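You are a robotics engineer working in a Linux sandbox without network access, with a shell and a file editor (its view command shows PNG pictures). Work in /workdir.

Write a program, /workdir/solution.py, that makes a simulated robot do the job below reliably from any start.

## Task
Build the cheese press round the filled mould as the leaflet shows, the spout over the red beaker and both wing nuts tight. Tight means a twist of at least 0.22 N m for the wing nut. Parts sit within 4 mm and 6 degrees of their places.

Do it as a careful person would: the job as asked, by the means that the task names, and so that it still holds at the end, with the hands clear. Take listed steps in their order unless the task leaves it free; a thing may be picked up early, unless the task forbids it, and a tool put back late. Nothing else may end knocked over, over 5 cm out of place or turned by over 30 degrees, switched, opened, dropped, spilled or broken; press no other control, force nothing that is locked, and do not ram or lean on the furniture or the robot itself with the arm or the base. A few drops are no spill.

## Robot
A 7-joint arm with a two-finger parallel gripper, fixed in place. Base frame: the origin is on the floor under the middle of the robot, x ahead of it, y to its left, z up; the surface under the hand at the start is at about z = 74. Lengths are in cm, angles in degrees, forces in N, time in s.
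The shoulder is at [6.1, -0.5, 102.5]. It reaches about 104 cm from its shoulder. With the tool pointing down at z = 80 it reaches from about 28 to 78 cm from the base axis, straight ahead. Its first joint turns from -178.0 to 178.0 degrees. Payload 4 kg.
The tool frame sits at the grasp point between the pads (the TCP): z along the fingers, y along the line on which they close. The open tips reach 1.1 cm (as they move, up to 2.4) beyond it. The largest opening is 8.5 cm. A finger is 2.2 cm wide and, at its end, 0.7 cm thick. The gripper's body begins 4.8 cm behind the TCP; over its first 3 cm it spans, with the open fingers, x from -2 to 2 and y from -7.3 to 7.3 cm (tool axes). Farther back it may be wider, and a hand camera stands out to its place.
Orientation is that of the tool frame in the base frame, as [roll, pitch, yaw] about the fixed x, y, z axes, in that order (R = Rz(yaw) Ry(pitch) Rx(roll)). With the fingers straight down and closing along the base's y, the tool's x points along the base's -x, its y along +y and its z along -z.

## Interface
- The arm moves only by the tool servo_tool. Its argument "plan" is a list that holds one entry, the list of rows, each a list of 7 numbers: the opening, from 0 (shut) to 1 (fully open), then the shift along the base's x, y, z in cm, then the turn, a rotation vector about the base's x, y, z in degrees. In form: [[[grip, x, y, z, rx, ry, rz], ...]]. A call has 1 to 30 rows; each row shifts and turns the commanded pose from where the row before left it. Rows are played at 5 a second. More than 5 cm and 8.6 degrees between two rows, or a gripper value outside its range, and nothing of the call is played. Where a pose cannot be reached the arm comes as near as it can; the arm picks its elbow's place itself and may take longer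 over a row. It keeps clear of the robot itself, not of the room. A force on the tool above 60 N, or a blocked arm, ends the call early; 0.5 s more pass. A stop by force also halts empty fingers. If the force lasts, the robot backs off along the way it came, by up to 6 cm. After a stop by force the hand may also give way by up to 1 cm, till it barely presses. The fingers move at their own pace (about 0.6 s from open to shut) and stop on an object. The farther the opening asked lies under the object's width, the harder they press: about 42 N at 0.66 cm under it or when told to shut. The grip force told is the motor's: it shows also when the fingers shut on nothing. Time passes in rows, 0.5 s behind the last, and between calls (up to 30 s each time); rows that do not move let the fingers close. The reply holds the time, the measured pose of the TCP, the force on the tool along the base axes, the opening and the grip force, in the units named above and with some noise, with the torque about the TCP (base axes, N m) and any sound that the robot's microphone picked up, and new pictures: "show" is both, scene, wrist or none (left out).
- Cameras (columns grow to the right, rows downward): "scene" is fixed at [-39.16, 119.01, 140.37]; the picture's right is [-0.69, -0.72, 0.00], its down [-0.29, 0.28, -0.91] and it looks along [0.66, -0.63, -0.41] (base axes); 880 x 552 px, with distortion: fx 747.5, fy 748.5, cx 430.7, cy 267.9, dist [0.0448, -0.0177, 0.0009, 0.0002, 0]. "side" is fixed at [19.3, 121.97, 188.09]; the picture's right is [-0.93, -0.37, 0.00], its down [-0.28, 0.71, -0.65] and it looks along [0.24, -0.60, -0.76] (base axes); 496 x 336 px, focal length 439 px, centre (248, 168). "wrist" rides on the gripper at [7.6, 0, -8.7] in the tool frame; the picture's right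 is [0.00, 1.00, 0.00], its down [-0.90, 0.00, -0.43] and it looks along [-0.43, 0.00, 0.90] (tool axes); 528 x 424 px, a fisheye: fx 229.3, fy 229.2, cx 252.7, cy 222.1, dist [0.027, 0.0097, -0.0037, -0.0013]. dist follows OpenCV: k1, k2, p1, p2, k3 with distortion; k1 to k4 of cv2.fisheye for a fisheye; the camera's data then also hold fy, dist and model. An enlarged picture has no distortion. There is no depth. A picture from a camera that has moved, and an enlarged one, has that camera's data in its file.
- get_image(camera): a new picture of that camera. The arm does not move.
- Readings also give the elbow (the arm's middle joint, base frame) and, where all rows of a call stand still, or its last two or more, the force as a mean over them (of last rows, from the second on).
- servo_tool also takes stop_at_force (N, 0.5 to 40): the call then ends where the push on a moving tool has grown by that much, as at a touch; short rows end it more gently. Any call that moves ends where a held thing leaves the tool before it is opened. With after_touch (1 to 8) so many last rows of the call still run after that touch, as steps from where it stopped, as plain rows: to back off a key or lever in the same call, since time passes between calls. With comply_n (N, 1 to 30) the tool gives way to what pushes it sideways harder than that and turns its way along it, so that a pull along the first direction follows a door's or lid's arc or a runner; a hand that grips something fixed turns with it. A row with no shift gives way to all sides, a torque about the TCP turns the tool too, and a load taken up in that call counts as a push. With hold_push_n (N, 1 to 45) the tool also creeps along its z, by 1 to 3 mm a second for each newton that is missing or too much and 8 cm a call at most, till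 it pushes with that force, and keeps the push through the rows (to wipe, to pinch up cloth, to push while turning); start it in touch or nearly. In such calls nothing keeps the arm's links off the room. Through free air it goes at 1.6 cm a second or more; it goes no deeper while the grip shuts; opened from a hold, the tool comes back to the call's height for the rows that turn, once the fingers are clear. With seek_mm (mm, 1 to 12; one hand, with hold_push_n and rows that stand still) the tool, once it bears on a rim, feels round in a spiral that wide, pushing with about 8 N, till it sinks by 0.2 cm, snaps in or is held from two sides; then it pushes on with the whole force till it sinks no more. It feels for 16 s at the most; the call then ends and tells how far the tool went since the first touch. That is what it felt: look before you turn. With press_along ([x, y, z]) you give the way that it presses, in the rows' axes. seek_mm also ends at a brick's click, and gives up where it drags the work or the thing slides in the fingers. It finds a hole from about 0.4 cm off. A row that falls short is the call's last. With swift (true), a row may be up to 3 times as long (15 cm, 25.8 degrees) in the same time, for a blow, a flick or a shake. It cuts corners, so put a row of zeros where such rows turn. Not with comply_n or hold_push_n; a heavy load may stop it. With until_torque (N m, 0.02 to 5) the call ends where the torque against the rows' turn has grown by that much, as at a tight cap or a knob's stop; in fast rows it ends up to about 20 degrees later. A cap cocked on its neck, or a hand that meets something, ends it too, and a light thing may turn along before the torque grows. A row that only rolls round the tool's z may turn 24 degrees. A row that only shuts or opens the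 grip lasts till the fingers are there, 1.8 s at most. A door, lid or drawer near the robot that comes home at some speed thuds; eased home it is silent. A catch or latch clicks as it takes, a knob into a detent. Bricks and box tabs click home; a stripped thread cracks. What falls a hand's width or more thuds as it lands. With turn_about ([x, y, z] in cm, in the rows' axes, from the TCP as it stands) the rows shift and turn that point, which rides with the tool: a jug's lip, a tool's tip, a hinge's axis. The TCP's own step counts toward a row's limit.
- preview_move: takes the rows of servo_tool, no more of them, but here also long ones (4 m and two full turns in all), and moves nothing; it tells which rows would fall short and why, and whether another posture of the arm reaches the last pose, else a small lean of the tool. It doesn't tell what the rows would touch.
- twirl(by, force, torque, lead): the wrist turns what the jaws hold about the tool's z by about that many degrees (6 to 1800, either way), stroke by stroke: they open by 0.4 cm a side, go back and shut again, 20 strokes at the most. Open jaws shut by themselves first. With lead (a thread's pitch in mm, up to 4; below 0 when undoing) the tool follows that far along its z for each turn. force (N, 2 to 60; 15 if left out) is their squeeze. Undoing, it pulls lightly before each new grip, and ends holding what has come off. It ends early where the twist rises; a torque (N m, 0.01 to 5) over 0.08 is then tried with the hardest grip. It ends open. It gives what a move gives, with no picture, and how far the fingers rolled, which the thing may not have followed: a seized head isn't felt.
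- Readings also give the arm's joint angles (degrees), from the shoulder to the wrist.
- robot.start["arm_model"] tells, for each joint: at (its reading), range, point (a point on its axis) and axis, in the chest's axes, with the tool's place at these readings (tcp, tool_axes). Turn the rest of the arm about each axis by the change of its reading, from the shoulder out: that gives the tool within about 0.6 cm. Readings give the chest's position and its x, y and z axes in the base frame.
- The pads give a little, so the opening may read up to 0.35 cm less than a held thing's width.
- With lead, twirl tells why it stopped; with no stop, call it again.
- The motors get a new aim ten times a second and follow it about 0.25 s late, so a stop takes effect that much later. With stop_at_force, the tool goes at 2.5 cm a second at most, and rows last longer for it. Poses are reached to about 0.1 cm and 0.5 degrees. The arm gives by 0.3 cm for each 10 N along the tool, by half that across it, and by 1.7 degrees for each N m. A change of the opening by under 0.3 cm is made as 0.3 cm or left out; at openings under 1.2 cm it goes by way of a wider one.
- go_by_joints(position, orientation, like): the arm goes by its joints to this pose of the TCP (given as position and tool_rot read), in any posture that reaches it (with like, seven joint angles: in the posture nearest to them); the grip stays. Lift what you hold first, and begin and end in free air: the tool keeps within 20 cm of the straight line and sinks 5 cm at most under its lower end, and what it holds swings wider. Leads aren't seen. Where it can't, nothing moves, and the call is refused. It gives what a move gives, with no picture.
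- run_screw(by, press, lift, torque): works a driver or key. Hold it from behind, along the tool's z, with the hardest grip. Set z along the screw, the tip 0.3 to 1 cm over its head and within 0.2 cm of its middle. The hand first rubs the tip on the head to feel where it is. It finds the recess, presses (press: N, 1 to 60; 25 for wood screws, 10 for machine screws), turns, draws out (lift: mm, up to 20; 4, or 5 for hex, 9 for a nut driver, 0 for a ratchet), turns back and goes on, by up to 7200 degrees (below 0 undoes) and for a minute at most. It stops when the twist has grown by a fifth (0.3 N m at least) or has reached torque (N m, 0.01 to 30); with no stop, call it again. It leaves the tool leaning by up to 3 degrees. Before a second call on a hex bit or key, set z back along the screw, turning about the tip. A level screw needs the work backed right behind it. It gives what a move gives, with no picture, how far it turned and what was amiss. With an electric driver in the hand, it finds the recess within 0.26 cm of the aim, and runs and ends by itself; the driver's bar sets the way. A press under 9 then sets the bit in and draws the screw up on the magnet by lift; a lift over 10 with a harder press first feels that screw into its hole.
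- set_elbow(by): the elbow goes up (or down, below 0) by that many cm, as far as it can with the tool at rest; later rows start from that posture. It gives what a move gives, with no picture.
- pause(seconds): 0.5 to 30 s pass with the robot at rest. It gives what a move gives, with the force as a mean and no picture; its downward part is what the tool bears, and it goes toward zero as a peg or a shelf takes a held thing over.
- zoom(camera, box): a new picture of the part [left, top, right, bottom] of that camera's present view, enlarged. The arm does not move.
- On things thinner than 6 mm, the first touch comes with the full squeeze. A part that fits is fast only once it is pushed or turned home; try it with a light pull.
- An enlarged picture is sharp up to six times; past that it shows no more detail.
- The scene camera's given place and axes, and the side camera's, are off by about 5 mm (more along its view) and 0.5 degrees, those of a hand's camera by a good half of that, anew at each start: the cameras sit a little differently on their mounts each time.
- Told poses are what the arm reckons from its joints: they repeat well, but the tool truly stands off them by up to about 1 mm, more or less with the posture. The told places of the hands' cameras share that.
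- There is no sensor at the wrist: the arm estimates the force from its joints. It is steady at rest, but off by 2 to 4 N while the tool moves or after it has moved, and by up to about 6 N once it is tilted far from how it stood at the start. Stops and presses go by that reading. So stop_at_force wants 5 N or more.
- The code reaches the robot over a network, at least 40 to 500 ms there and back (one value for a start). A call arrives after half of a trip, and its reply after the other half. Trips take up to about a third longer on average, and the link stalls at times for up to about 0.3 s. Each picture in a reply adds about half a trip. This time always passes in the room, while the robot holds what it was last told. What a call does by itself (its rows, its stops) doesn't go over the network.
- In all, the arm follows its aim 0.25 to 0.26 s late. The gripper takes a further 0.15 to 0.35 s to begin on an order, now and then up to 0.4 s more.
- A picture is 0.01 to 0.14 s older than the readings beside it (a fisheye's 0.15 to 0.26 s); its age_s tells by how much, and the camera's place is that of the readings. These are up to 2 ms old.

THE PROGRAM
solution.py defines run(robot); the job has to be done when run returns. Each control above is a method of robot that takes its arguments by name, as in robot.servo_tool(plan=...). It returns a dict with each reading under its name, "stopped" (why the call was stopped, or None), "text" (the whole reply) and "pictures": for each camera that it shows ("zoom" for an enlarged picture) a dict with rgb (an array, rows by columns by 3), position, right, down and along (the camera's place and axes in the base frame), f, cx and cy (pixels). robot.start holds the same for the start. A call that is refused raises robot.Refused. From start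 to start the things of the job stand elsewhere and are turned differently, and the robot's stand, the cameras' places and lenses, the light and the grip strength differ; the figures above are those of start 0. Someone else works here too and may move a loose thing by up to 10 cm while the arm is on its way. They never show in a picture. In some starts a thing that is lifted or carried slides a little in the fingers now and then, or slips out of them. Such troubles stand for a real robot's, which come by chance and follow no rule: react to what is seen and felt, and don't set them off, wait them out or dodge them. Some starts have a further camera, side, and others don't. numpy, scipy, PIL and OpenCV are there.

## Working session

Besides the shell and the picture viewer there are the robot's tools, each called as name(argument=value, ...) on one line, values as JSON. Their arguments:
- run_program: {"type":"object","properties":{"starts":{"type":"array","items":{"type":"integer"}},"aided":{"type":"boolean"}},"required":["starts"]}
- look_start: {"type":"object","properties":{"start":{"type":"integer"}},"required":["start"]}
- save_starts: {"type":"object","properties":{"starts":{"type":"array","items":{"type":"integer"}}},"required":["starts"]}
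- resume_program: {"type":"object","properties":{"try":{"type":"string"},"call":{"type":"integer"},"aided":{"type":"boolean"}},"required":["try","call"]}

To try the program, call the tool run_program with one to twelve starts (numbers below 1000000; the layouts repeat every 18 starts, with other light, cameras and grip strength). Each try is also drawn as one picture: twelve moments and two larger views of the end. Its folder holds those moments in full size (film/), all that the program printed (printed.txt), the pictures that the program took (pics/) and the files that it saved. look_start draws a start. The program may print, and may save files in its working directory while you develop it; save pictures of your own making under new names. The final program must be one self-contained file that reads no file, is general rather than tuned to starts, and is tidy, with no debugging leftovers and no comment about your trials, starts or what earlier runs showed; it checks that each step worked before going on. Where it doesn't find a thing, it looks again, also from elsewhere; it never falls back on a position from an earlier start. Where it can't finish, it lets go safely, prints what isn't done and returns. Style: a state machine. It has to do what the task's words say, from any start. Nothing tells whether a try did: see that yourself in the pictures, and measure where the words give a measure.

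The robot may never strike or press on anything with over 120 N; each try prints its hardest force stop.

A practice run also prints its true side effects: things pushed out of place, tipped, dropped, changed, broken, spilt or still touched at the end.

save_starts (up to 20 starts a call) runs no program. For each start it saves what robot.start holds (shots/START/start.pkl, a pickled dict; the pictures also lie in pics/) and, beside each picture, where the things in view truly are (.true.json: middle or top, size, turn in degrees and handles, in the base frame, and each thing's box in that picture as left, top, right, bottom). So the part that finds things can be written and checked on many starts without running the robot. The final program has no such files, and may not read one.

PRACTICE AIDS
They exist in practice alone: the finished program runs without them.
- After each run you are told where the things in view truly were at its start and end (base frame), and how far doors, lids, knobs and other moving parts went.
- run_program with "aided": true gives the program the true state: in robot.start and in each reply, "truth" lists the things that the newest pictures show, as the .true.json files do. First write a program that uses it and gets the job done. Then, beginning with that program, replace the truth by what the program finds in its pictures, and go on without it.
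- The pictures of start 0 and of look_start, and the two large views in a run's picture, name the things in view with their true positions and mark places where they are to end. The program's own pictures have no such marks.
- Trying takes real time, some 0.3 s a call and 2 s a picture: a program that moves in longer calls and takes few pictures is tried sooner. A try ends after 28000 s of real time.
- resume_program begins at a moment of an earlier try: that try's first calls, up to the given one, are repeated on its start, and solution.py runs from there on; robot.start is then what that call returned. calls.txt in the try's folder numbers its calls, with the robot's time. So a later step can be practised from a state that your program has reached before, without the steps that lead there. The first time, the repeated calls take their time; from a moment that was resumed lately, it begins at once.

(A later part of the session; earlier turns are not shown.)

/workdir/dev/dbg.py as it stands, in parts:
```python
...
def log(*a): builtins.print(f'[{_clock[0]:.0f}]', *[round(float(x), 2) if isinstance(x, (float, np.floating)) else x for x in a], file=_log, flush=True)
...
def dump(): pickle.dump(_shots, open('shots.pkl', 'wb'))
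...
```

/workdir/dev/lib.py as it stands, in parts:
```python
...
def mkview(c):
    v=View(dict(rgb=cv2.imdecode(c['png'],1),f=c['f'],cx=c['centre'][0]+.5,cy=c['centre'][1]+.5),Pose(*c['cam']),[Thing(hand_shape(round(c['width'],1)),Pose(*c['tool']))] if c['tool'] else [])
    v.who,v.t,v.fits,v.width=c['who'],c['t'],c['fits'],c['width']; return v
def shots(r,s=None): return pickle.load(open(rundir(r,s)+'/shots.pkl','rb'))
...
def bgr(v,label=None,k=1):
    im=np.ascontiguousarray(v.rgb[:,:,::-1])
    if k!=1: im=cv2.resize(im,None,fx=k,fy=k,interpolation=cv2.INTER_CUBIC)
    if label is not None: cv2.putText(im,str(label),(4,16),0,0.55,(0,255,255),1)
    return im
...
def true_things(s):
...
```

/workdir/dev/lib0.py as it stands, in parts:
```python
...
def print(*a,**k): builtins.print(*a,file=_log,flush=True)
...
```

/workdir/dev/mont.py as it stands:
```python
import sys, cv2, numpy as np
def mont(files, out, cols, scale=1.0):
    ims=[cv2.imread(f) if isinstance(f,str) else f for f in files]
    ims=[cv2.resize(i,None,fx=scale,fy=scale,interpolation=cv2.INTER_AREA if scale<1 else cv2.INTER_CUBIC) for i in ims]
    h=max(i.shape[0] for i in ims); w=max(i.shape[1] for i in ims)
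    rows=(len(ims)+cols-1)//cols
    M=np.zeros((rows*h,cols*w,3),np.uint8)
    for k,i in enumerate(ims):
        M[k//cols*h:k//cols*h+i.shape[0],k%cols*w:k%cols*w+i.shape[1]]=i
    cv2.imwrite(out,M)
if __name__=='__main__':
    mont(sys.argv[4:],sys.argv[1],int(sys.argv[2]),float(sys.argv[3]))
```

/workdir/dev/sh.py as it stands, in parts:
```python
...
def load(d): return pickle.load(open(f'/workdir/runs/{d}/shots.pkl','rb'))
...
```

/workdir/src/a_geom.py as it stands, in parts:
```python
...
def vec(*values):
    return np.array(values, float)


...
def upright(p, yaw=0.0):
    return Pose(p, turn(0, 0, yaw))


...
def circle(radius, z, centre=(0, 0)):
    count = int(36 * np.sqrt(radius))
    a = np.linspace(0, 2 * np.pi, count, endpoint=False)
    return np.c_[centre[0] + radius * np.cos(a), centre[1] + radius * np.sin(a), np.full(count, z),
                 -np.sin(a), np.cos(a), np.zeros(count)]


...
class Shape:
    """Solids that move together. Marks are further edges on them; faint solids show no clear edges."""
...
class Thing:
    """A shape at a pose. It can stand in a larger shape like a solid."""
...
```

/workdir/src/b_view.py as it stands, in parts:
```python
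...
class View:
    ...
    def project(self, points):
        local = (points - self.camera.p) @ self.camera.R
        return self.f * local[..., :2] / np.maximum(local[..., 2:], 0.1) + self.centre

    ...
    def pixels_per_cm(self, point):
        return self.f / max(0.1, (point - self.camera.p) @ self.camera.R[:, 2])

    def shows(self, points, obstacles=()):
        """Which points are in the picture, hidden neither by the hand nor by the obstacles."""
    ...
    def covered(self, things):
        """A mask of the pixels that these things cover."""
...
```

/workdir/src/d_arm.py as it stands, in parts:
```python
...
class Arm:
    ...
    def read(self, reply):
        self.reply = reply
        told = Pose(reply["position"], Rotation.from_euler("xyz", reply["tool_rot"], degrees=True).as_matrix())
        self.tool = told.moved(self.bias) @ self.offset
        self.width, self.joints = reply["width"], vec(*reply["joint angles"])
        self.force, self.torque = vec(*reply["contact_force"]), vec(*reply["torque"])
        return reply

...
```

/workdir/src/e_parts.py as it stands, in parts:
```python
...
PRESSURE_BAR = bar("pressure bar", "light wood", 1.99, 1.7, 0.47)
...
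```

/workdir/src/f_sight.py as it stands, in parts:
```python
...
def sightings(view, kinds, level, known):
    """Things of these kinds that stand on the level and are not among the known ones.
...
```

```bash
cd /workdir; cat dev/dbg.py dev/lib.py dev/off.py dev/show.py dev/resume.py; ls dev
```

```text
# ======================= DEV ONLY =======================
import pickle, time, builtins, traceback
np.set_printoptions(precision=2, suppress=True, linewidth=200)
_log = open('log.txt', 'w')
_shots = []
_clock = [0.0]
def log(*a): builtins.print(f'[{_clock[0]:.0f}]', *[round(float(x), 2) if isinstance(x, (float, np.floating)) else x for x in a], file=_log, flush=True)
_read = Arm.read
def read(self, reply):
    _clock[0] = reply['clock']
    return _read(self, reply)
Arm.read = read
_zoom = Arm.zoom
def zoom(self, box):
    t0 = self.tool; v = _zoom(self, box); v.n = len(_shots)
    who = '/'.join(f.name for f in traceback.extract_stack()[-6:-1] if f.name not in ('look_at', 'run', '<module>', '<listcomp>', '_run_code','_run_module_as_main'))
    _shots.append(dict(png=cv2.imencode('.jpg', v.rgb, [1, 97, cv2.IMWRITE_JPEG_SAMPLING_FACTOR, cv2.IMWRITE_JPEG_SAMPLING_FACTOR_444])[1], f=v.f, centre=v.centre, cam=(v.camera.p, v.camera.R), tool=(v.hand[0].pose.p, v.hand[0].pose.R), width=self.width, t=_clock[0], who=who, fits=[]))
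    return v
Arm.zoom = zoom
def dump(): pickle.dump(_shots, open('shots.pkl', 'wb'))
def say(a, tag=''):
    r = a.reply; log(tag, 'p', a.tool.p, 'rot', r['tool_rot'], 'q', a.joints, 'F', a.force, 'T', a.torque, 'w', a.width, r['finger_force'], r['stopped'] or '')
def scene(a, P, rad=6):
    if 'scene' not in a.robot.start['pictures']: a.robot.start['pictures']['scene'] = a.robot.get_image(camera='scene')['pictures']['scene']
    c = a.robot.start['pictures']['scene']; l = camera_of(c).inv() @ P; u, v = c['f'] * l[:2] / l[2] + [c['cx'], c['cy']]; h = max(46, c['f'] * rad / l[2])
    r = a.robot.zoom(camera='scene', box=[int(max(0, u - h * 1.59)), int(max(0, v - h)), int(min(880, u + h * 1.59)), int(min(552, v + h))])
    p = r['pictures']['zoom']; cam = camera_of(p)
    _shots.append(dict(png=cv2.imencode('.jpg', p['rgb'], [1, 92])[1], f=p['f'], centre=vec(p['cx'], p['cy']) - .5, cam=(cam.p, cam.R), tool=None, width=a.width, t=_clock[0], who='scene', fits=[]))
    log('scene shot', len(_shots) - 1)
_fit = fit_pose
_quiet = [0]
def nm(shape): return getattr(shape, 'name', 'press' if len(shape.solids) else 'mouth')
def fit_pose(views, shape, pose, spread, obstacles=(), *a, **k):
    r = _fit(views, shape, pose, spread, obstacles, *a, **k)
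    who = traceback.extract_stack()[-2].name
    for v in views:
        if who != 'sightings' or r[1] > .5:
            E = visible_edges(v, shape, r[0], obstacles); _shots[v.n]['fits'].append((nm(shape), v.project(r[0] @ E[:, :3]).astype(np.float32)))
    if who != 'sightings': log('  fit', [f.name for f in traceback.extract_stack() if f.name not in ('g','measure')][-2], nm(shape), f'#{views[0].n} sup {r[1]:.2f}', r[0].p, f'yaw {r[0].yaw:.2f} lean {r[0].lean:.1f}')
    return r
def _wrap(cls, name, before=None, after=None):
    f = getattr(cls, name)
    def g(self, *a, **k):
        if before: before(self, *a, **k)
        r = f(self, *a, **k)
        if after: after(self, r, *a, **k)
        return r
    g.__name__ = name; setattr(cls, name, g)
_wrap(Bench, 'add', after=lambda s, r, t, v: log('  found', t.kind.name, t.pose.p, f'yaw {t.pose.yaw:.0f} lean {t.pose.lean:.0f} #{v.n}'))
_wrap(Bench, 'outline_table', after=lambda s, r: log('  leaflet', [t.kind.solids[0].corners.round().tolist() for t in s.leaflet]))
_wrap(Arm, 'feel', after=lambda s, r, g, *a, **k: log('  feel short', r, 'off mm', 10 * (s.tool.p - g.p), 'F', s.force))
_wrap(Arm, 'grip', after=lambda s, r, o: log('  grip', o, s.width, s.reply['finger_force']) if s.reply['finger_force'] > 3 else 0)
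def _play(s, r, *a, **k):
    if r and "row's line" not in (s.reply['stopped'] or ''): log('  STOP', s.reply['stopped'], [x for x in s.reply['text'].split('\n') if 'reach' in x], s.joints)
    for x in s.reply['text'].split('\n'):
        if 'sound' in x or 'heard' in x or 'microph' in x: log('  SOUND', x)
_wrap(Arm, 'play', after=_play)
_wrap(Job, 'measure_held', after=lambda s, r: log('    held d', (s.held @ s.transfer.hold.tool).p, rotvec_of((s.held @ s.transfer.hold.tool).R)))
def _tr(s):
    t = s.transfer; log('==', s.part.kind.name, f'cost {t.cost:.1f} tilt {np.degrees(np.arcsin((t.source.R @ t.hold.tool.R)[2, 0])):.0f} az {hand_azimuth(t.source.R @ t.hold.tool.R):.0f}->{hand_azimuth(t.target.R @ t.hold.tool.R):.0f}', t.hold.tool.p)
_wrap(Job, 'approach', before=_tr)
_wrap(Arm, 'calibrate_tool', after=lambda s, r, v, *a: log('  offset', len(v), 10 * s.offset.p, rotvec_of(s.offset.R), 'base', r.p, r.yaw))
_wrap(Arm, 'go', after=lambda s, r, *a, **k: log('     q', s.joints.round().astype(int), s.joints_at(s.tool, s.bend()).round().astype(int), len(a)) if 'travel' in [f.name for f in traceback.extract_stack()[-4:]] else 0)
_wrap(Arm, 'unwind', after=lambda s, r, *a: log('  REBEND', s.joints.round(), s.tool.p, s.reply['stopped']))
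_wrap(Job, 'stroke', after=lambda s, r, most, *a: log('S', f'{"far" if s.part is max(s.bench.nuts, key=lambda n: norm(n.pose.p[:2])) else "near"} {"tips" if s.hold is s.part.stroke.tips else "face"} z {s.part.pose.p[2]-s.bench.level:.3f} most {most} TW {r[0]:.2f} lag {s.bench._lag:.0f}', r[1]))
_wrap(Bench, 'measure_nut', after=lambda s, r, *a, **k: setattr(s, '_lag', r))
_wrap(Job, 'reach_nut', after=lambda s, r: log('== nut span', s.part.stroke.span, 'tilt', np.degrees(np.arcsin(s.part.stroke.tips.tool.R[2, 0]))))
_wrap(Job, 'finish', after=lambda s, r: (log('FINISHED', [round(n.twist, 2) for n in s.bench.nuts]), scene(s.arm, s.bench.press.pose.p + 13 * UP, 16)))
_wrap(Job, 'give_up', before=lambda s: log('GIVEUP'))
_init = Setback.__init__
def _sb(self, *a): log('SETBACK', *a); _init(self, *a)
Setback.__init__ = _sb
_wrap(Job, 'recover', before=lambda s: log('RECOVER', s.setbacks[-1][:150]))
_wrap(Job, 'route', after=lambda s, r, g, b=None: log('     loose route', r and len(r)) if not b else 0)
_KINDS = {k.name: k for k in LOOSE_KINDS + [BASE, GAUGE]}
_states = []
def _pp(p): return (p.p.tolist(), p.R.tolist())
def _up(p): return Pose(p[0], np.array(p[1]))
def snapshot(j, tag=''):
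    a, b = j.arm, j.bench; st = a.robot.start
    _states.append(dict(tag=tag, t=_clock[0], start=getattr(j, '_start', None) or {k: (v if k != 'pictures' else {'wrist': {n: (np.asarray(x).tolist() if n != 'rgb' else None) for n, x in v['wrist'].items()}}) for k, v in st.items() if k not in ('text', 'truth')},
        reply={k: v for k, v in a.reply.items() if k not in ('pictures', 'truth')}, mount=_pp(a.mount), offset=_pp(a.offset), bias=a.bias.tolist(), opening=a.opening, aim=_pp(a.aim), level=b.level, press=_pp(b.press.pose),
        parts=[(t.kind.name, _pp(t.pose)) for t in b.press.kind.solids], loose=[(t.kind.name, _pp(t.pose)) for t in b.loose], missing=[k.name for k in b.missing], nuts=[_pp(t.pose) for t in b.nuts], twists=[t.twist for t in b.nuts],
        leaflet=[t.kind.solids[0].corners.tolist() for t in b.leaflet], top=np.packbits(b.top).tobytes(), done=len(STEPS) - len(j.steps), extra=getattr(j, 'extra', lambda: None)()))
    pickle.dump(_states, open('states.pkl', 'wb'))
def restore(robot, S):
    st = dict(S['start']); st['pictures'] = {'wrist': dict(st['pictures']['wrist'], rgb=np.zeros((424, 528, 3), np.uint8))}
    class Proxy:
        start = st
        def __getattr__(self, n): return getattr(robot, n)
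    j = Job(Proxy()); a, b = j.arm, j.bench; j._start = S['start']
    a.mount, a.offset, a.bias, a.opening = _up(S['mount']), _up(S['offset']), np.array(S['bias']), S['opening']
    a.read(S['reply']); a.aim = _up(S['aim']); b.level = S['level']
    b.press = Thing(Shape([Thing(_KINDS[n], _up(p)) for n, p in S['parts']]), _up(S['press']))
    b.loose = [Thing(_KINDS[n], _up(p)) for n, p in S['loose']]; b.missing = [_KINDS[n] for n in S['missing']]
    b.leaflet = [Thing(Shape([Prism(c, 0, 30)]), Pose(b.level * UP)) for c in S['leaflet']]
    b.top = np.unpackbits(np.frombuffer(S['top'], np.uint8))[:b.bare.size].reshape(b.bare.shape)
    b.nuts = [Nut(_up(p), b.stroke(vec(*p[0][:2], b.level + 22.9))) for p in S.get('nuts', [])]
    for n, t in zip(b.nuts, S.get('twists', [])): n.twist = t
    j.steps = j.steps[S['done']:]; j.calibrated = True
    return j
_wrap(Job, 'choose', before=lambda s: snapshot(s, s.steps[0].kind.name if s.steps else 'end'))
_run = run
def run(robot):
    try: _run(robot)
    except Exception: log(traceback.format_exc()[-900:])
    log('cpu', time.process_time()); dump()
import pickle, sys, json, glob, os
sys.path.insert(0,'/workdir/dev')
from mont import mont
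for _f in sorted(glob.glob('/workdir/src/*.py')): exec(compile(open(_f).read(),_f,'exec'))
np.set_printoptions(precision=2, suppress=True, linewidth=200)
def truth(s):
    T={}
    for f in glob.glob(f'/workdir/shots/{s%18}/pics/*.true.json'):
        for t in json.load(open(f))['things']:
            l=T.setdefault(t['name'],[])
            if not any(u['centre']==t['centre'] for u in l): l.append(t)
    return T
def rundir(r,s=None):
    return glob.glob(f'/workdir/runs/{int(r):03d}_start{s}')[0] if s is not None else f'/workdir/runs/{r}'
def mkview(c):
    v=View(dict(rgb=cv2.imdecode(c['png'],1),f=c['f'],cx=c['centre'][0]+.5,cy=c['centre'][1]+.5),Pose(*c['cam']),[Thing(hand_shape(round(c['width'],1)),Pose(*c['tool']))] if c['tool'] else [])
    v.who,v.t,v.fits,v.width=c['who'],c['t'],c['fits'],c['width']; return v
def shots(r,s=None): return pickle.load(open(rundir(r,s)+'/shots.pkl','rb'))
def views(r,s=None): return [mkview(c) for c in shots(r,s)]
def bgr(v,label=None,k=1):
    im=np.ascontiguousarray(v.rgb[:,:,::-1])
    if k!=1: im=cv2.resize(im,None,fx=k,fy=k,interpolation=cv2.INTER_CUBIC)
    if label is not None: cv2.putText(im,str(label),(4,16),0,0.55,(0,255,255),1)
    return im
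def draw(im,v,E,col=(0,0,255),k=1,vis=True):
    P=E[:,:3]
    if vis: P=P[v.shows(P)]
    for u in (v.project(P)+.5)*k-.5: cv2.circle(im,tuple(np.round(u*16).astype(int)),12,col,-1,cv2.LINE_AA,4)
    return im
def ortho(v,pose,half,n=500):
    a=(np.arange(n)+.5)/n*2*half-half; X,Y=np.meshgrid(a,-a)
    P=pose@np.stack([X,Y,0*X],-1)
    return cv2.remap(np.ascontiguousarray(v.rgb[:,:,::-1]),v.project(P).astype(np.float32),None,cv2.INTER_CUBIC)
def grid(im,half,st=.5):
    n=im.shape[0]
    for k in np.arange(-half,half+.01,st):
        u=int((k+half)/2/half*n); col=(0,0,255) if abs(k)<1e-6 else (90,90,90)
        for t in range(0,n,5): im[t,min(u,n-1)]=col; im[min(u,n-1),t]=col
    return im
KMAP={'cheese press base':(BASE,3.75,0),'whey beaker':(BEAKER,0,0),'whey pan':(PAN,1.7,0),'draining plate':(PLATE,0,0),'filled cheese mould':(MOULD,0,0),'cheese follower':(FOLLOWER,0,0),'pusher block':(PUSHER,0,0),'pressure bar':(PRESSURE_BAR,0,0),'top bar':(TOP_BAR,0,0),'gauge rod':(GAUGE,0,.5),'spring cup':(CUP,0,0),'press spring':(SPRING,0,0),'thick washer':(WASHER,0,0)}
def true_things(s):
    out=[]
    for n,l in truth(s).items():
        if n in KMAP:
            k,dy,dz=KMAP[n]
            for t in l:
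                out.append((k,upright([*t['centre'][:2],74],t['yaw'])@Pose([0,dy,dz])))
                if k is GAUGE: out.append((HOLDER,upright([*t['centre'][:2],74],0)))
    return out
exec(open('/workdir/dev/lib.py').read())
import time
_d=open('/workdir/dev/dbg.py').read()
exec(_d[_d.index('_KINDS = '):_d.index("_wrap(Job, 'choose'")])
class R_: pass
def snap(s,i=0,run=None):
    ds=[d for d in sorted(glob.glob(f'/workdir/runs/{run or "*"}_start{s}')) if os.path.exists(d+'/states.pkl')]
    return pickle.load(open(ds[-1]+'/states.pkl','rb'))[i]
def offline(s,i=0,run=None): return restore(R_(),snap(s,i,run))
def tilt_of(R): return np.degrees(np.arcsin(R[2,0]))
exec(open('/workdir/dev/lib.py').read())
# usage: show.py run cols scale start:i,j,k ...
r=sys.argv[1]; ims=[]; raw=os.environ.get('RAW')
for a in sys.argv[4:]:
    s,I=a.split(':'); S=shots(r,s)
    for i in I.split(','):
        for j in (range(int(i.split('..')[0]),int(i.split('..')[1])+1) if '..' in i else [int(i)]):
            v=mkview(S[j]); im=bgr(v,f'{s}:{j}')
            for n,(name,px) in enumerate([] if raw else v.fits):
                for u in px: cv2.circle(im,tuple(np.round(u*16).astype(int)),13,[(0,0,255),(255,0,255),(255,0,0),(0,200,0)][n%4],-1,cv2.LINE_AA,4)
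            ims.append(im if im.shape[1]<=528 else cv2.resize(im,None,fx=528/im.shape[0],fy=528/im.shape[0])[:,int((im.shape[1]*528/im.shape[0]-528)/2):][:,:528])
mont(ims,'/workdir/v/a.png',int(sys.argv[2]),float(sys.argv[3]))
# usage: resume.py RUN START [INDEX] ; writes dev/res.py (defines SNAP and a _run that goes on with choose)
import pickle,sys,glob,zlib,base64
d=glob.glob(f'/workdir/runs/{int(sys.argv[1]):03d}_start{sys.argv[2]}*')[0]; S=pickle.load(open(d+'/states.pkl','rb'))
if len(sys.argv)<4:
    print([(i,s['tag'],round(s['t'])) for i,s in enumerate(S)]); sys.exit()
s=S[int(sys.argv[3])]
calls=[l.split() for l in open(d+'/calls.txt') if l.split() and l.split()[0].isdigit()]
n=[int(c[0]) for c in calls if float(c[1])<=s['t']+.06 and c[3]!='zoom'][-1]
print(d,s['tag'],s['t'],'call',n,calls[n-1:n+1])
open('/workdir/dev/res.py','w').write(f'''import zlib, base64
SNAP = pickle.loads(zlib.decompress(base64.b64decode({base64.b64encode(zlib.compress(pickle.dumps(s)))!r})))
def _run(robot):
    j = restore(robot, SNAP); j.start = j.choose; j.run()
''')
ba.py
dbg.py
e1.py
e2.py
e2x.py
e3.py
e4.py
e5.py
e6.py
e7.py
e8.py
e9.py
fing.py
fing2.py
fing3.py
lib.py
lib0.py
m1.py
m2.py
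m3.py
meas.py
mont.py
none.py
off.py
res.py
resume.py
sh.py
show.py
sol_022.py
t1.py
t2.py
t3.py
t4.py
t5.py
t6.py
t7.py
t8.py
```

```bash
cd /workdir; grep -a -E "found|SETBACK|leaflet" runs/022_start21/log.txt | head -40; python3 - <<'E'
exec(open('/workdir/dev/lib.py').read())
S=shots(22,21)
P=vec(59.8,-0.5,75)
for i,c in enumerate(S[:70]):
    if not c['tool']: continue
    v=mkview(c)
    if v.shows(P[None])[0]: print(i,c['who'],round(v.pixels_per_cm(P),1),v.project(P).round())
E
```

```text
[11]   found wing nut [46.52  6.54 74.88] yaw 164 lean 90 #3
[11]   found gauge holder [ 61.69 -10.74  74.  ] yaw 82 lean 0 #4
[11]   found washer [ 75.32 -20.76  74.  ] yaw -0 lean 0 #5
[11]   found spring cup [ 53.32 -18.73  74.  ] yaw 0 lean 0 #6
[11]   found mould [52.83 46.04 74.  ] yaw -1 lean 0 #9
[11]   found spring [76.44 -8.66 74.  ] yaw 1 lean 0 #11
[11]   found follower [ 89.4  -11.45  74.  ] yaw -1 lean 0 #12
[11]   found beaker [81.   61.43 74.  ] yaw 1 lean 0 #14
[11]   found base [71.37 19.68 74.  ] yaw -95 lean 0 #15
[22]   found spring [ 55.31 -35.29  73.94] yaw -5 lean 0 #17
[22]   found washer [ 46.27 -17.1   73.94] yaw -6 lean 0 #18
[22]   found wing nut [50.4  -8.02 74.82] yaw 67 lean 90 #20
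[22]   found spring cup [45.17 -8.14 73.94] yaw -0 lean 0 #21
[30]   found pan [78.24 45.19 73.94] yaw -108 lean 0 #27
[35]   found pusher [48.32 22.7  73.94] yaw -1 lean 0 #36
[39]   found top bar [ 63.62 -32.    73.94] yaw 101 lean 0 #42
[45]   found draining plate [53.01 68.52 73.94] yaw 158 lean 0 #46
[54]   leaflet [[[109.0, 20.0], [113.0, 27.0], [113.0, 40.0], [110.0, 70.0], [102.0, 70.0], [91.0, 64.0], [89.0, 37.0], [89.0, 21.0], [92.0, 20.0]]]
[145] SETBACK the pan does not go into its place
[294] SETBACK found no way to carry the pressure bar
[294] RECOVER found no way to carry the pressure bar
[304]   found wing nut [46.62  6.52 74.8 ] yaw 164 lean 90 #103
[304]   found gauge holder [ 61.84 -10.75  73.92] yaw 82 lean 0 #104
[304]   found washer [ 75.54 -20.77  73.92] yaw -0 lean 0 #105
[304]   found spring cup [ 53.49 -18.76  73.92] yaw 0 lean 0 #106
[304]   found spring [76.61 -8.64 73.92] yaw 1 lean 0 #110
[310]   found spring [ 55.4  -35.34  73.92] yaw -3 lean 0 #113
[310]   found washer [ 46.33 -17.14  73.92] yaw -6 lean 0 #114
[310]   found wing nut [50.43 -8.05 74.8 ] yaw 67 lean 90 #116
[310]   found spring cup [45.21 -8.18 73.92] yaw -0 lean 0 #117
[321]   found top bar [ 64.   -33.03  73.92] yaw 101 lean 0 #127
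[339] SETBACK found no way to carry the pressure bar
[339] RECOVER found no way to carry the pressure bar
[350]   found wing nut [46.66  6.54 74.8 ] yaw 164 lean 90 #147
[350]   found gauge holder [ 61.89 -10.72  73.92] yaw 82 lean 0 #148
[350]   found washer [ 75.59 -20.74  73.92] yaw -0 lean 0 #149
[350]   found spring cup [ 53.55 -18.72  73.92] yaw -0 lean 0 #150
[350]   found spring [76.65 -8.62 73.92] yaw 1 lean 0 #154
[356]   found spring [ 55.44 -35.33  73.92] yaw -5 lean 0 #157
[356]   found washer [ 46.35 -17.13  73.92] yaw -4 lean 0 #158
2 survey/scan 10.9 [201. 139.]
15 survey/scan/collect/close_up 12.8 [508. 467.]
19 survey/scan 10.9 [208. 176.]
32 survey/scan 9.5 [170. 420.]
34 survey/scan/collect/close_up 18.0 [252. 286.]
38 survey/scan 10.9 [123.  71.]
39 survey/scan/collect/close_up 19.0 [268. 263.]
41 survey/scan 9.5 [203. 492.]
53 survey/scan 10.8 [357. 304.]
59 calibrate/close_up 6.8 [338. 462.]
65 carry/measure_base/close_up 9.6 [489. 280.]
```

```bash
cd /workdir; python3 dev/show.py 22 3 1 24:160 25:0 21:2..5; grep -a -n -E "wing nut|SETBACK" runs/022_start24/log.txt | sed -n 1,40p | cut -c1-170
```

```text
5:[12]   found wing nut [46.32 -2.42 74.88] yaw 77 lean 90 #5
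7:[12]   found wing nut [47.17  6.67 74.88] yaw 174 lean 90 #7
177:[398] SETBACK the spring cup does not go into its place
210:[471] SETBACK the spring is not where it was
216:[484]   found wing nut [47.27  6.7  74.81] yaw 174 lean 90 #99
217:[484]   found wing nut [46.42 -2.4  74.81] yaw 77 lean 90 #100
314:[705] == wing nut cost 37.2 tilt 50 az 264->-60 [-0.    1.58  2.68]
316:[715]   fit approach wing nut #143 sup 0.74 [47.27  6.65 74.81] yaw 174.75 lean 90.0
319:[726]   fit measure_held wing nut #144 sup 0.81 [47.3   6.64 78.62] yaw 174.54 lean 91.1
320:[726]   fit measure_held wing nut #144 sup 0.83 [47.3   6.64 78.59] yaw 174.56 lean 91.3
323:[730]   fit measure_held wing nut #145 sup 0.81 [ 47.82 -16.89  77.94] yaw -150.01 lean 0.4
324:[730]   fit measure_held wing nut #145 sup 0.82 [ 47.81 -16.88  77.94] yaw -150.01 lean 0.2
327:[739] == wing nut cost 1.8 tilt 16 az -60->61 [-0.   -0.32  2.92]
329:[744]   fit approach wing nut #146 sup 0.70 [ 48.08 -16.95  73.93] yaw -149.89 lean 0.0
333:[752] SETBACK the arm was stopped on its way: stopped in row 6: the held thing left the tool; the commanded pose is now the measured one
339:[764]   found wing nut [46.41 -2.4  74.81] yaw 77 lean 90 #150
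341:[771]   found wing nut [ 48.68 -17.92  74.81] yaw 41 lean 90 #156
342:[771] == wing nut cost 37.4 tilt -30 az -49->60 [0.   1.77 2.46]
344:[780]   fit approach wing nut #160 sup 0.40 [ 48.6  -17.9   74.81] yaw 44.15 lean 90.0
345:[780] SETBACK the wing nut is not where it was
346:[780] RECOVER the wing nut is not where it was
351:[792]   found wing nut [46.39 -2.39 74.81] yaw 77 lean 90 #164
353:[799]   found wing nut [ 48.67 -17.89  74.81] yaw 41 lean 90 #170
354:[799] == wing nut cost 37.4 tilt -30 az -13->60 [0.   1.77 2.46]
356:[808]   fit approach wing nut #174 sup 0.62 [46.39 -2.42 74.81] yaw 77.30 lean 90.0
359:[818]   fit measure_held wing nut #175 sup 0.70 [46.48 -2.43 78.86] yaw 77.39 lean 91.0
360:[818]   fit measure_held wing nut #175 sup 0.73 [46.32 -2.38 78.8 ] yaw 77.38 lean 91.7
363:[827]   fit measure_held wing nut #176 sup 0.74 [ 50.1  -34.92  77.74] yaw 150.07 lean 0.3
364:[827]   fit measure_held wing nut #176 sup 0.87 [ 50.11 -34.9   77.6 ] yaw 150.04 lean 1.2
367:[835] == wing nut cost 0.8 tilt 16 az 240->61 [-0.   -0.32  2.92]
369:[848]   fit approach wing nut #177 sup 0.61 [ 49.98 -34.99  73.93] yaw 149.70 lean 0.0
372:[859]   fit measure_held wing nut #178 sup 0.75 [ 50.04 -35.01  77.9 ] yaw 149.55 lean 0.5
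373:[859]   fit measure_held wing nut #178 sup 0.72 [ 50.04 -35.01  77.91] yaw 149.54 lean 0.6
376:[868]   fit measure_held wing nut #179 sup 0.73 [68.49 25.48 98.31] yaw -28.95 lean 0.8
377:[868]   fit measure_held wing nut #179 sup 0.74 [68.5  25.45 98.16] yaw -29.02 lean 1.9
383:[883]   fit measure_nut wing nut #182 sup 0.71 [70.5  25.99 96.84] yaw -119.09 lean 0.4
384:[883] == wing nut cost 37.4 tilt -30 az -49->60 [0.   1.77 2.46]
386:[891]   fit approach wing nut #183 sup 0.38 [ 48.63 -17.87  74.81] yaw 42.99 lean 90.0
387:[891] SETBACK the wing nut is not where it was
388:[891] RECOVER the wing nut is not where it was
```

```bash
cd /workdir; python3 dev/show.py 22 3 1 24:160,183 21:2,34,39,19
```

```text
(no output)
```

View /workdir/v/a.png

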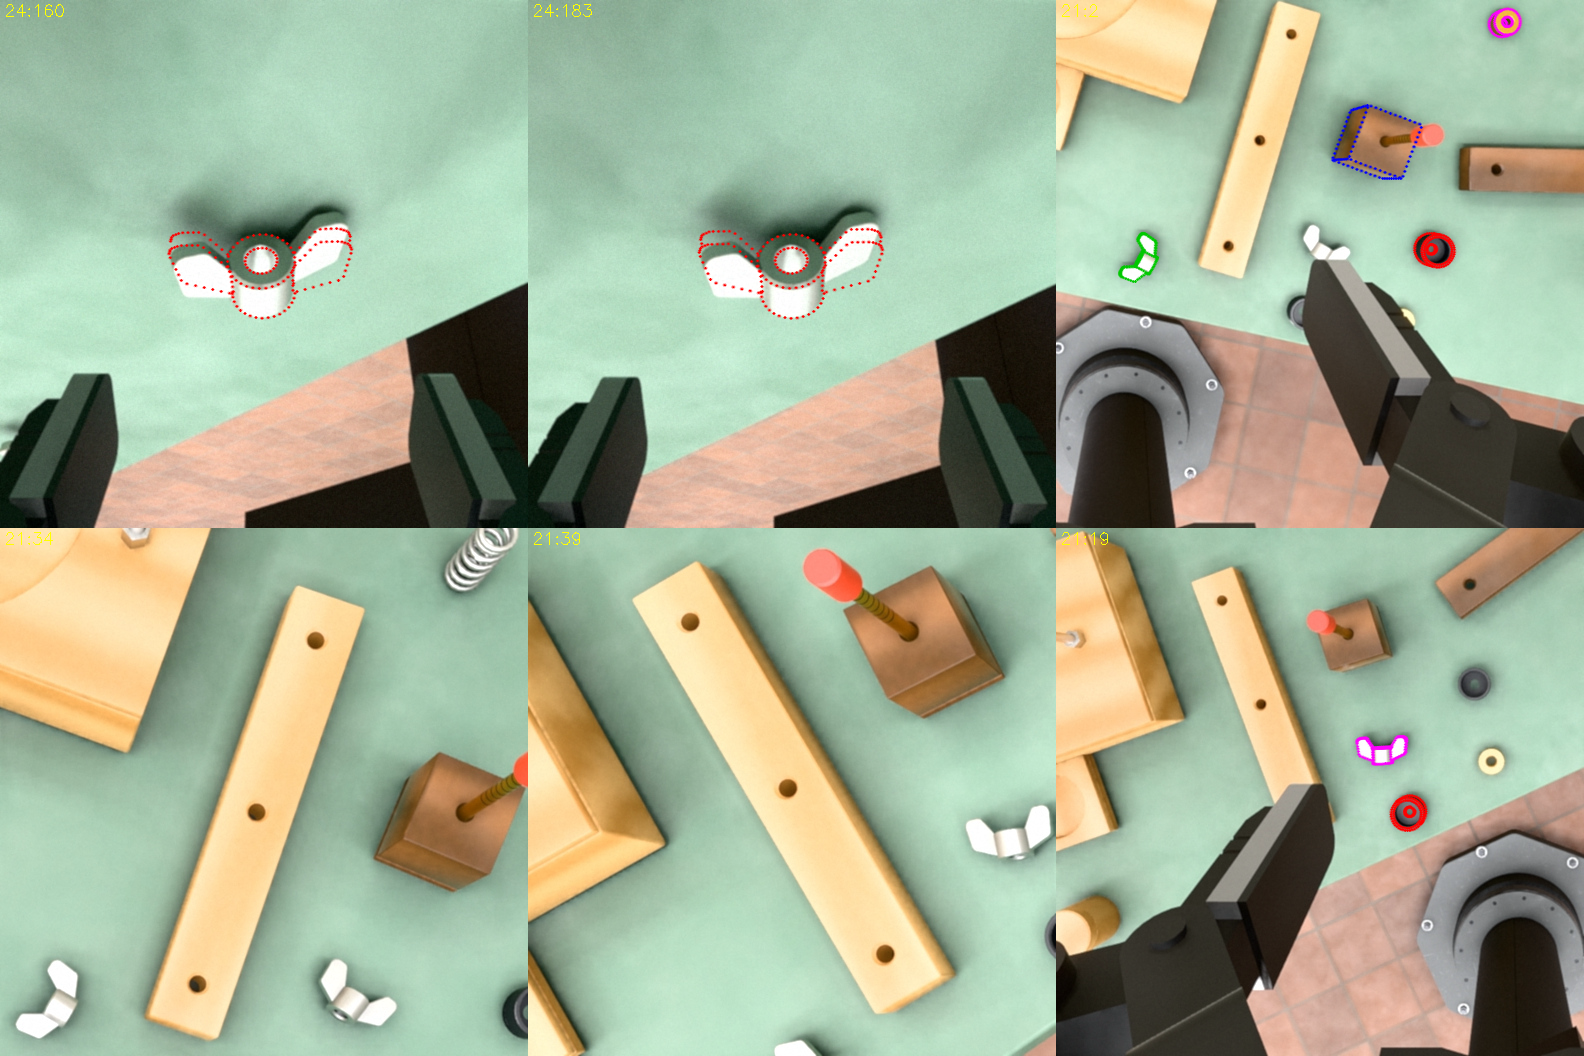

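```bash
cd /workdir; python3 - <<'E'
exec(open('/workdir/dev/lib.py').read())
S=shots(22,21)
ims=[]
for i in (2,34,39):
    v=mkview(S[i]); c=v.colours
    im=bgr(v,i); o=np.zeros_like(im)
    o[c['table']]=(0,90,0); o[c['pale']]=(255,255,255); o[c['light wood']]=(0,180,255); o[c['dark wood']&~c['light wood']]=(0,60,140)
    ims+=[o]
    P=upright((59.8,-0.5,75.7),-4)@vec(5,0,0)
    u=v.project(P).round().astype(int); print(i,v.rgb[u[1],u[0]], np.median(v.rgb[c['table']],0))
    print([(round(m,2),t.kind.name) for m,t in sightings(v,{PRESSURE_BAR},73.94,[])])
mont(ims,'/workdir/v/a.png',3,.7)
E
```

```text
2 [253 223 166] [176. 212. 186.]
[]
34 [255 219 159] [158. 193. 168.]
[]
39 [252 222 163] [167. 203. 177.]
[]
```

View /workdir/v/a.png

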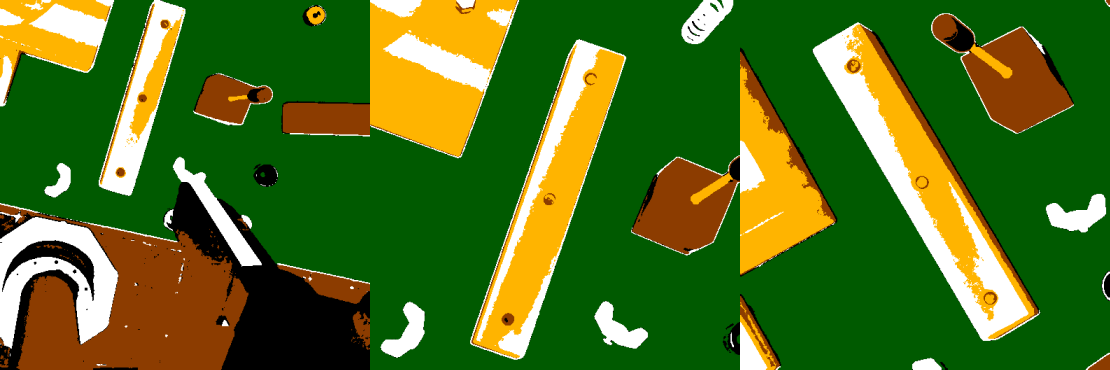

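```bash
cd /workdir; cat > dev/c1.py <<'E'
exec(open('/workdir/dev/lib.py').read())
def tints(v):
    logs = np.log(cv2.GaussianBlur(v.rgb, (0, 0), 0.7).astype(np.float32) + 8)
    t = np.dstack([logs[..., 0] - logs[..., 1], logs[..., 2] - logs[..., 1], logs[..., 1]])
    green = (t[..., 0] < -0.08) & (t[..., 1] < -0.02) & (t[..., 2] > 3.8)
    g=np.median(t[green], 0) if green.mean() > 0.01 else vec(-0.23, -0.12, 5.1)
    return t-g,g
import collections
D=collections.defaultdict(dict)
runs=[(22,s) for s in (18,19,21,23,24,25,30,31,32,33,34,35)]+[(14,s) for s in range(12)]
for r,s in runs:
    try: S=shots(r,s)
    except Exception as e: continue
    TT=true_things(s); acc=collections.defaultdict(list); G=[]
    for c in S[2:40]:
        if not c['tool'] or 'survey' not in c['who']: continue
        v=mkview(c); t,g=tints(v); G.append(g)
        hand=v.covered(v.hand)
        for k,p in TT:
            if k.name in('gauge rod','gauge holder','spring','base'): 
                if k.name!='base': continue
            th=Thing(k,p)
            if not v.shows(th.points).all() and k.name!='base': continue
            m=v.covered([Thing(Shape(k.solids[:1]),p)])&~hand
            m=cv2.erode(m.astype(np.uint8),np.ones((9,9)))>0
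            if m.sum()>20: acc[k.name].append(t[m][::5])
    for n,l in acc.items(): D[n][(r,s)]=np.vstack(l)
    D['green'][(r,s)]=np.array(G)
pickle.dump(dict(D),open('/workdir/dev/col.pkl','wb'))
for n,d in D.items():
    q=np.array([np.percentile(x,[10,50,90],axis=0) for x in d.values()])
    print(f'{n:15s}',len(d),'red',q[:,0,0].min().round(2),q[:,1,0].min().round(2),q[:,1,0].max().round(2),q[:,2,0].max().round(2),'| blue',q[:,0,1].min().round(2),q[:,1,1].min().round(2),q[:,1,1].max().round(2),q[:,2,1].max().round(2),'| light',q[:,0,2].min().round(2),q[:,1,2].min().round(2),q[:,1,2].max().round(2),q[:,2,2].max().round(2))
E
python3 dev/c1.py
python3 - <<'E'
import pickle,numpy as np,cv2
D=pickle.load(open('/workdir/dev/col.pkl','rb'))
im=np.full((800,1600,3),255,np.uint8)
cols={'base':(0,160,255),'pressure bar':(0,0,255),'pusher':(0,200,200),'top bar':(0,60,100),'pan':(160,160,160),'mould':(200,0,200),'follower':(255,0,0),'washer':(0,160,0)}
for n,c in cols.items():
    for k,x in D[n].items():
        x=x[np.random.default_rng(0).choice(len(x),250)]
        for r,b,l in x:
            cv2.circle(im,(int((r+.1)*800),int((.3-b)*800)),1,c,-1)
            cv2.circle(im,(800+int((r-b+.1)*600),int((.6-l)*450)),1,c,-1)
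for a in np.arange(0,.9,.1): cv2.line(im,(int((a+.1)*800),0),(int((a+.1)*800),800),(200,200,200)); cv2.putText(im,f'{a:.1f}',(int((a+.1)*800),790),0,.4,(0,0,0))
for a in np.arange(-.6,.3,.1): cv2.line(im,(0,int((.3-a)*800)),(800,int((.3-a)*800)),(200,200,200)); cv2.putText(im,f'{a:.1f}',(0,int((.3-a)*800)),0,.4,(0,0,0))
for a in np.arange(0,1.2,.1): cv2.putText(im,f'{a:.1f}',(800+int((a+.1)*600),790),0,.4,(0,0,0))
for a in np.arange(-1,.6,.2): cv2.putText(im,f'{a:.1f}',(800,int((.6-a)*450)),0,.4,(0,0,0))
for i,(n,c) in enumerate(cols.items()): cv2.putText(im,n,(620,20+18*i),0,.5,c)
cv2.imwrite('/workdir/v/a.png',im)
E
```

```text
base            24 red 0.27 0.39 0.48 0.54 | blue -0.41 -0.29 -0.21 -0.13 | light -0.1 0.08 0.18 0.31
spring cup      24 red -0.27 -0.01 0.15 0.18 | blue -0.04 0.13 0.2 0.35 | light -2.3 -1.49 -0.65 -0.39
washer          24 red 0.04 0.22 0.42 0.44 | blue -1.45 -0.96 -0.07 0.01 | light -0.86 -0.14 0.27 0.33
top bar         17 red 0.36 0.44 0.53 0.57 | blue -0.51 -0.22 -0.08 0.02 | light -1.04 -0.4 -0.22 -0.01
pusher          24 red 0.24 0.33 0.42 0.48 | blue -0.71 -0.22 -0.13 -0.08 | light -0.77 0.04 0.19 0.26
follower        24 red 0.19 0.19 0.27 0.27 | blue 0.08 0.08 0.16 0.16 | light 0.23 0.39 0.74 0.78
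pressure bar    24 red 0.26 0.31 0.46 0.49 | blue -0.35 -0.27 -0.14 -0.1 | light -0.12 0.1 0.23 0.28
pan             24 red 0.18 0.2 0.23 0.28 | blue -0.09 0.08 0.1 0.13 | light -0.3 0.15 0.32 0.42
beaker          24 red 0.72 1.13 1.57 1.78 | blue -1.12 -0.72 -0.23 0.01 | light -1.92 -1.37 -1.09 -0.33
mould           24 red 0.18 0.19 0.27 0.3 | blue -0.21 -0.12 -0.01 0.07 | light -0.14 0.18 0.46 0.53
draining plate  24 red -0.37 -0.09 -0.04 0.0 | blue 0.18 0.21 0.34 0.42 | light -0.43 0.04 0.17 0.21
green           24 red -0.28 -0.26 -0.17 -0.16 | blue -0.17 -0.15 -0.06 -0.05 | light 4.92 5.04 5.36 5.44
```

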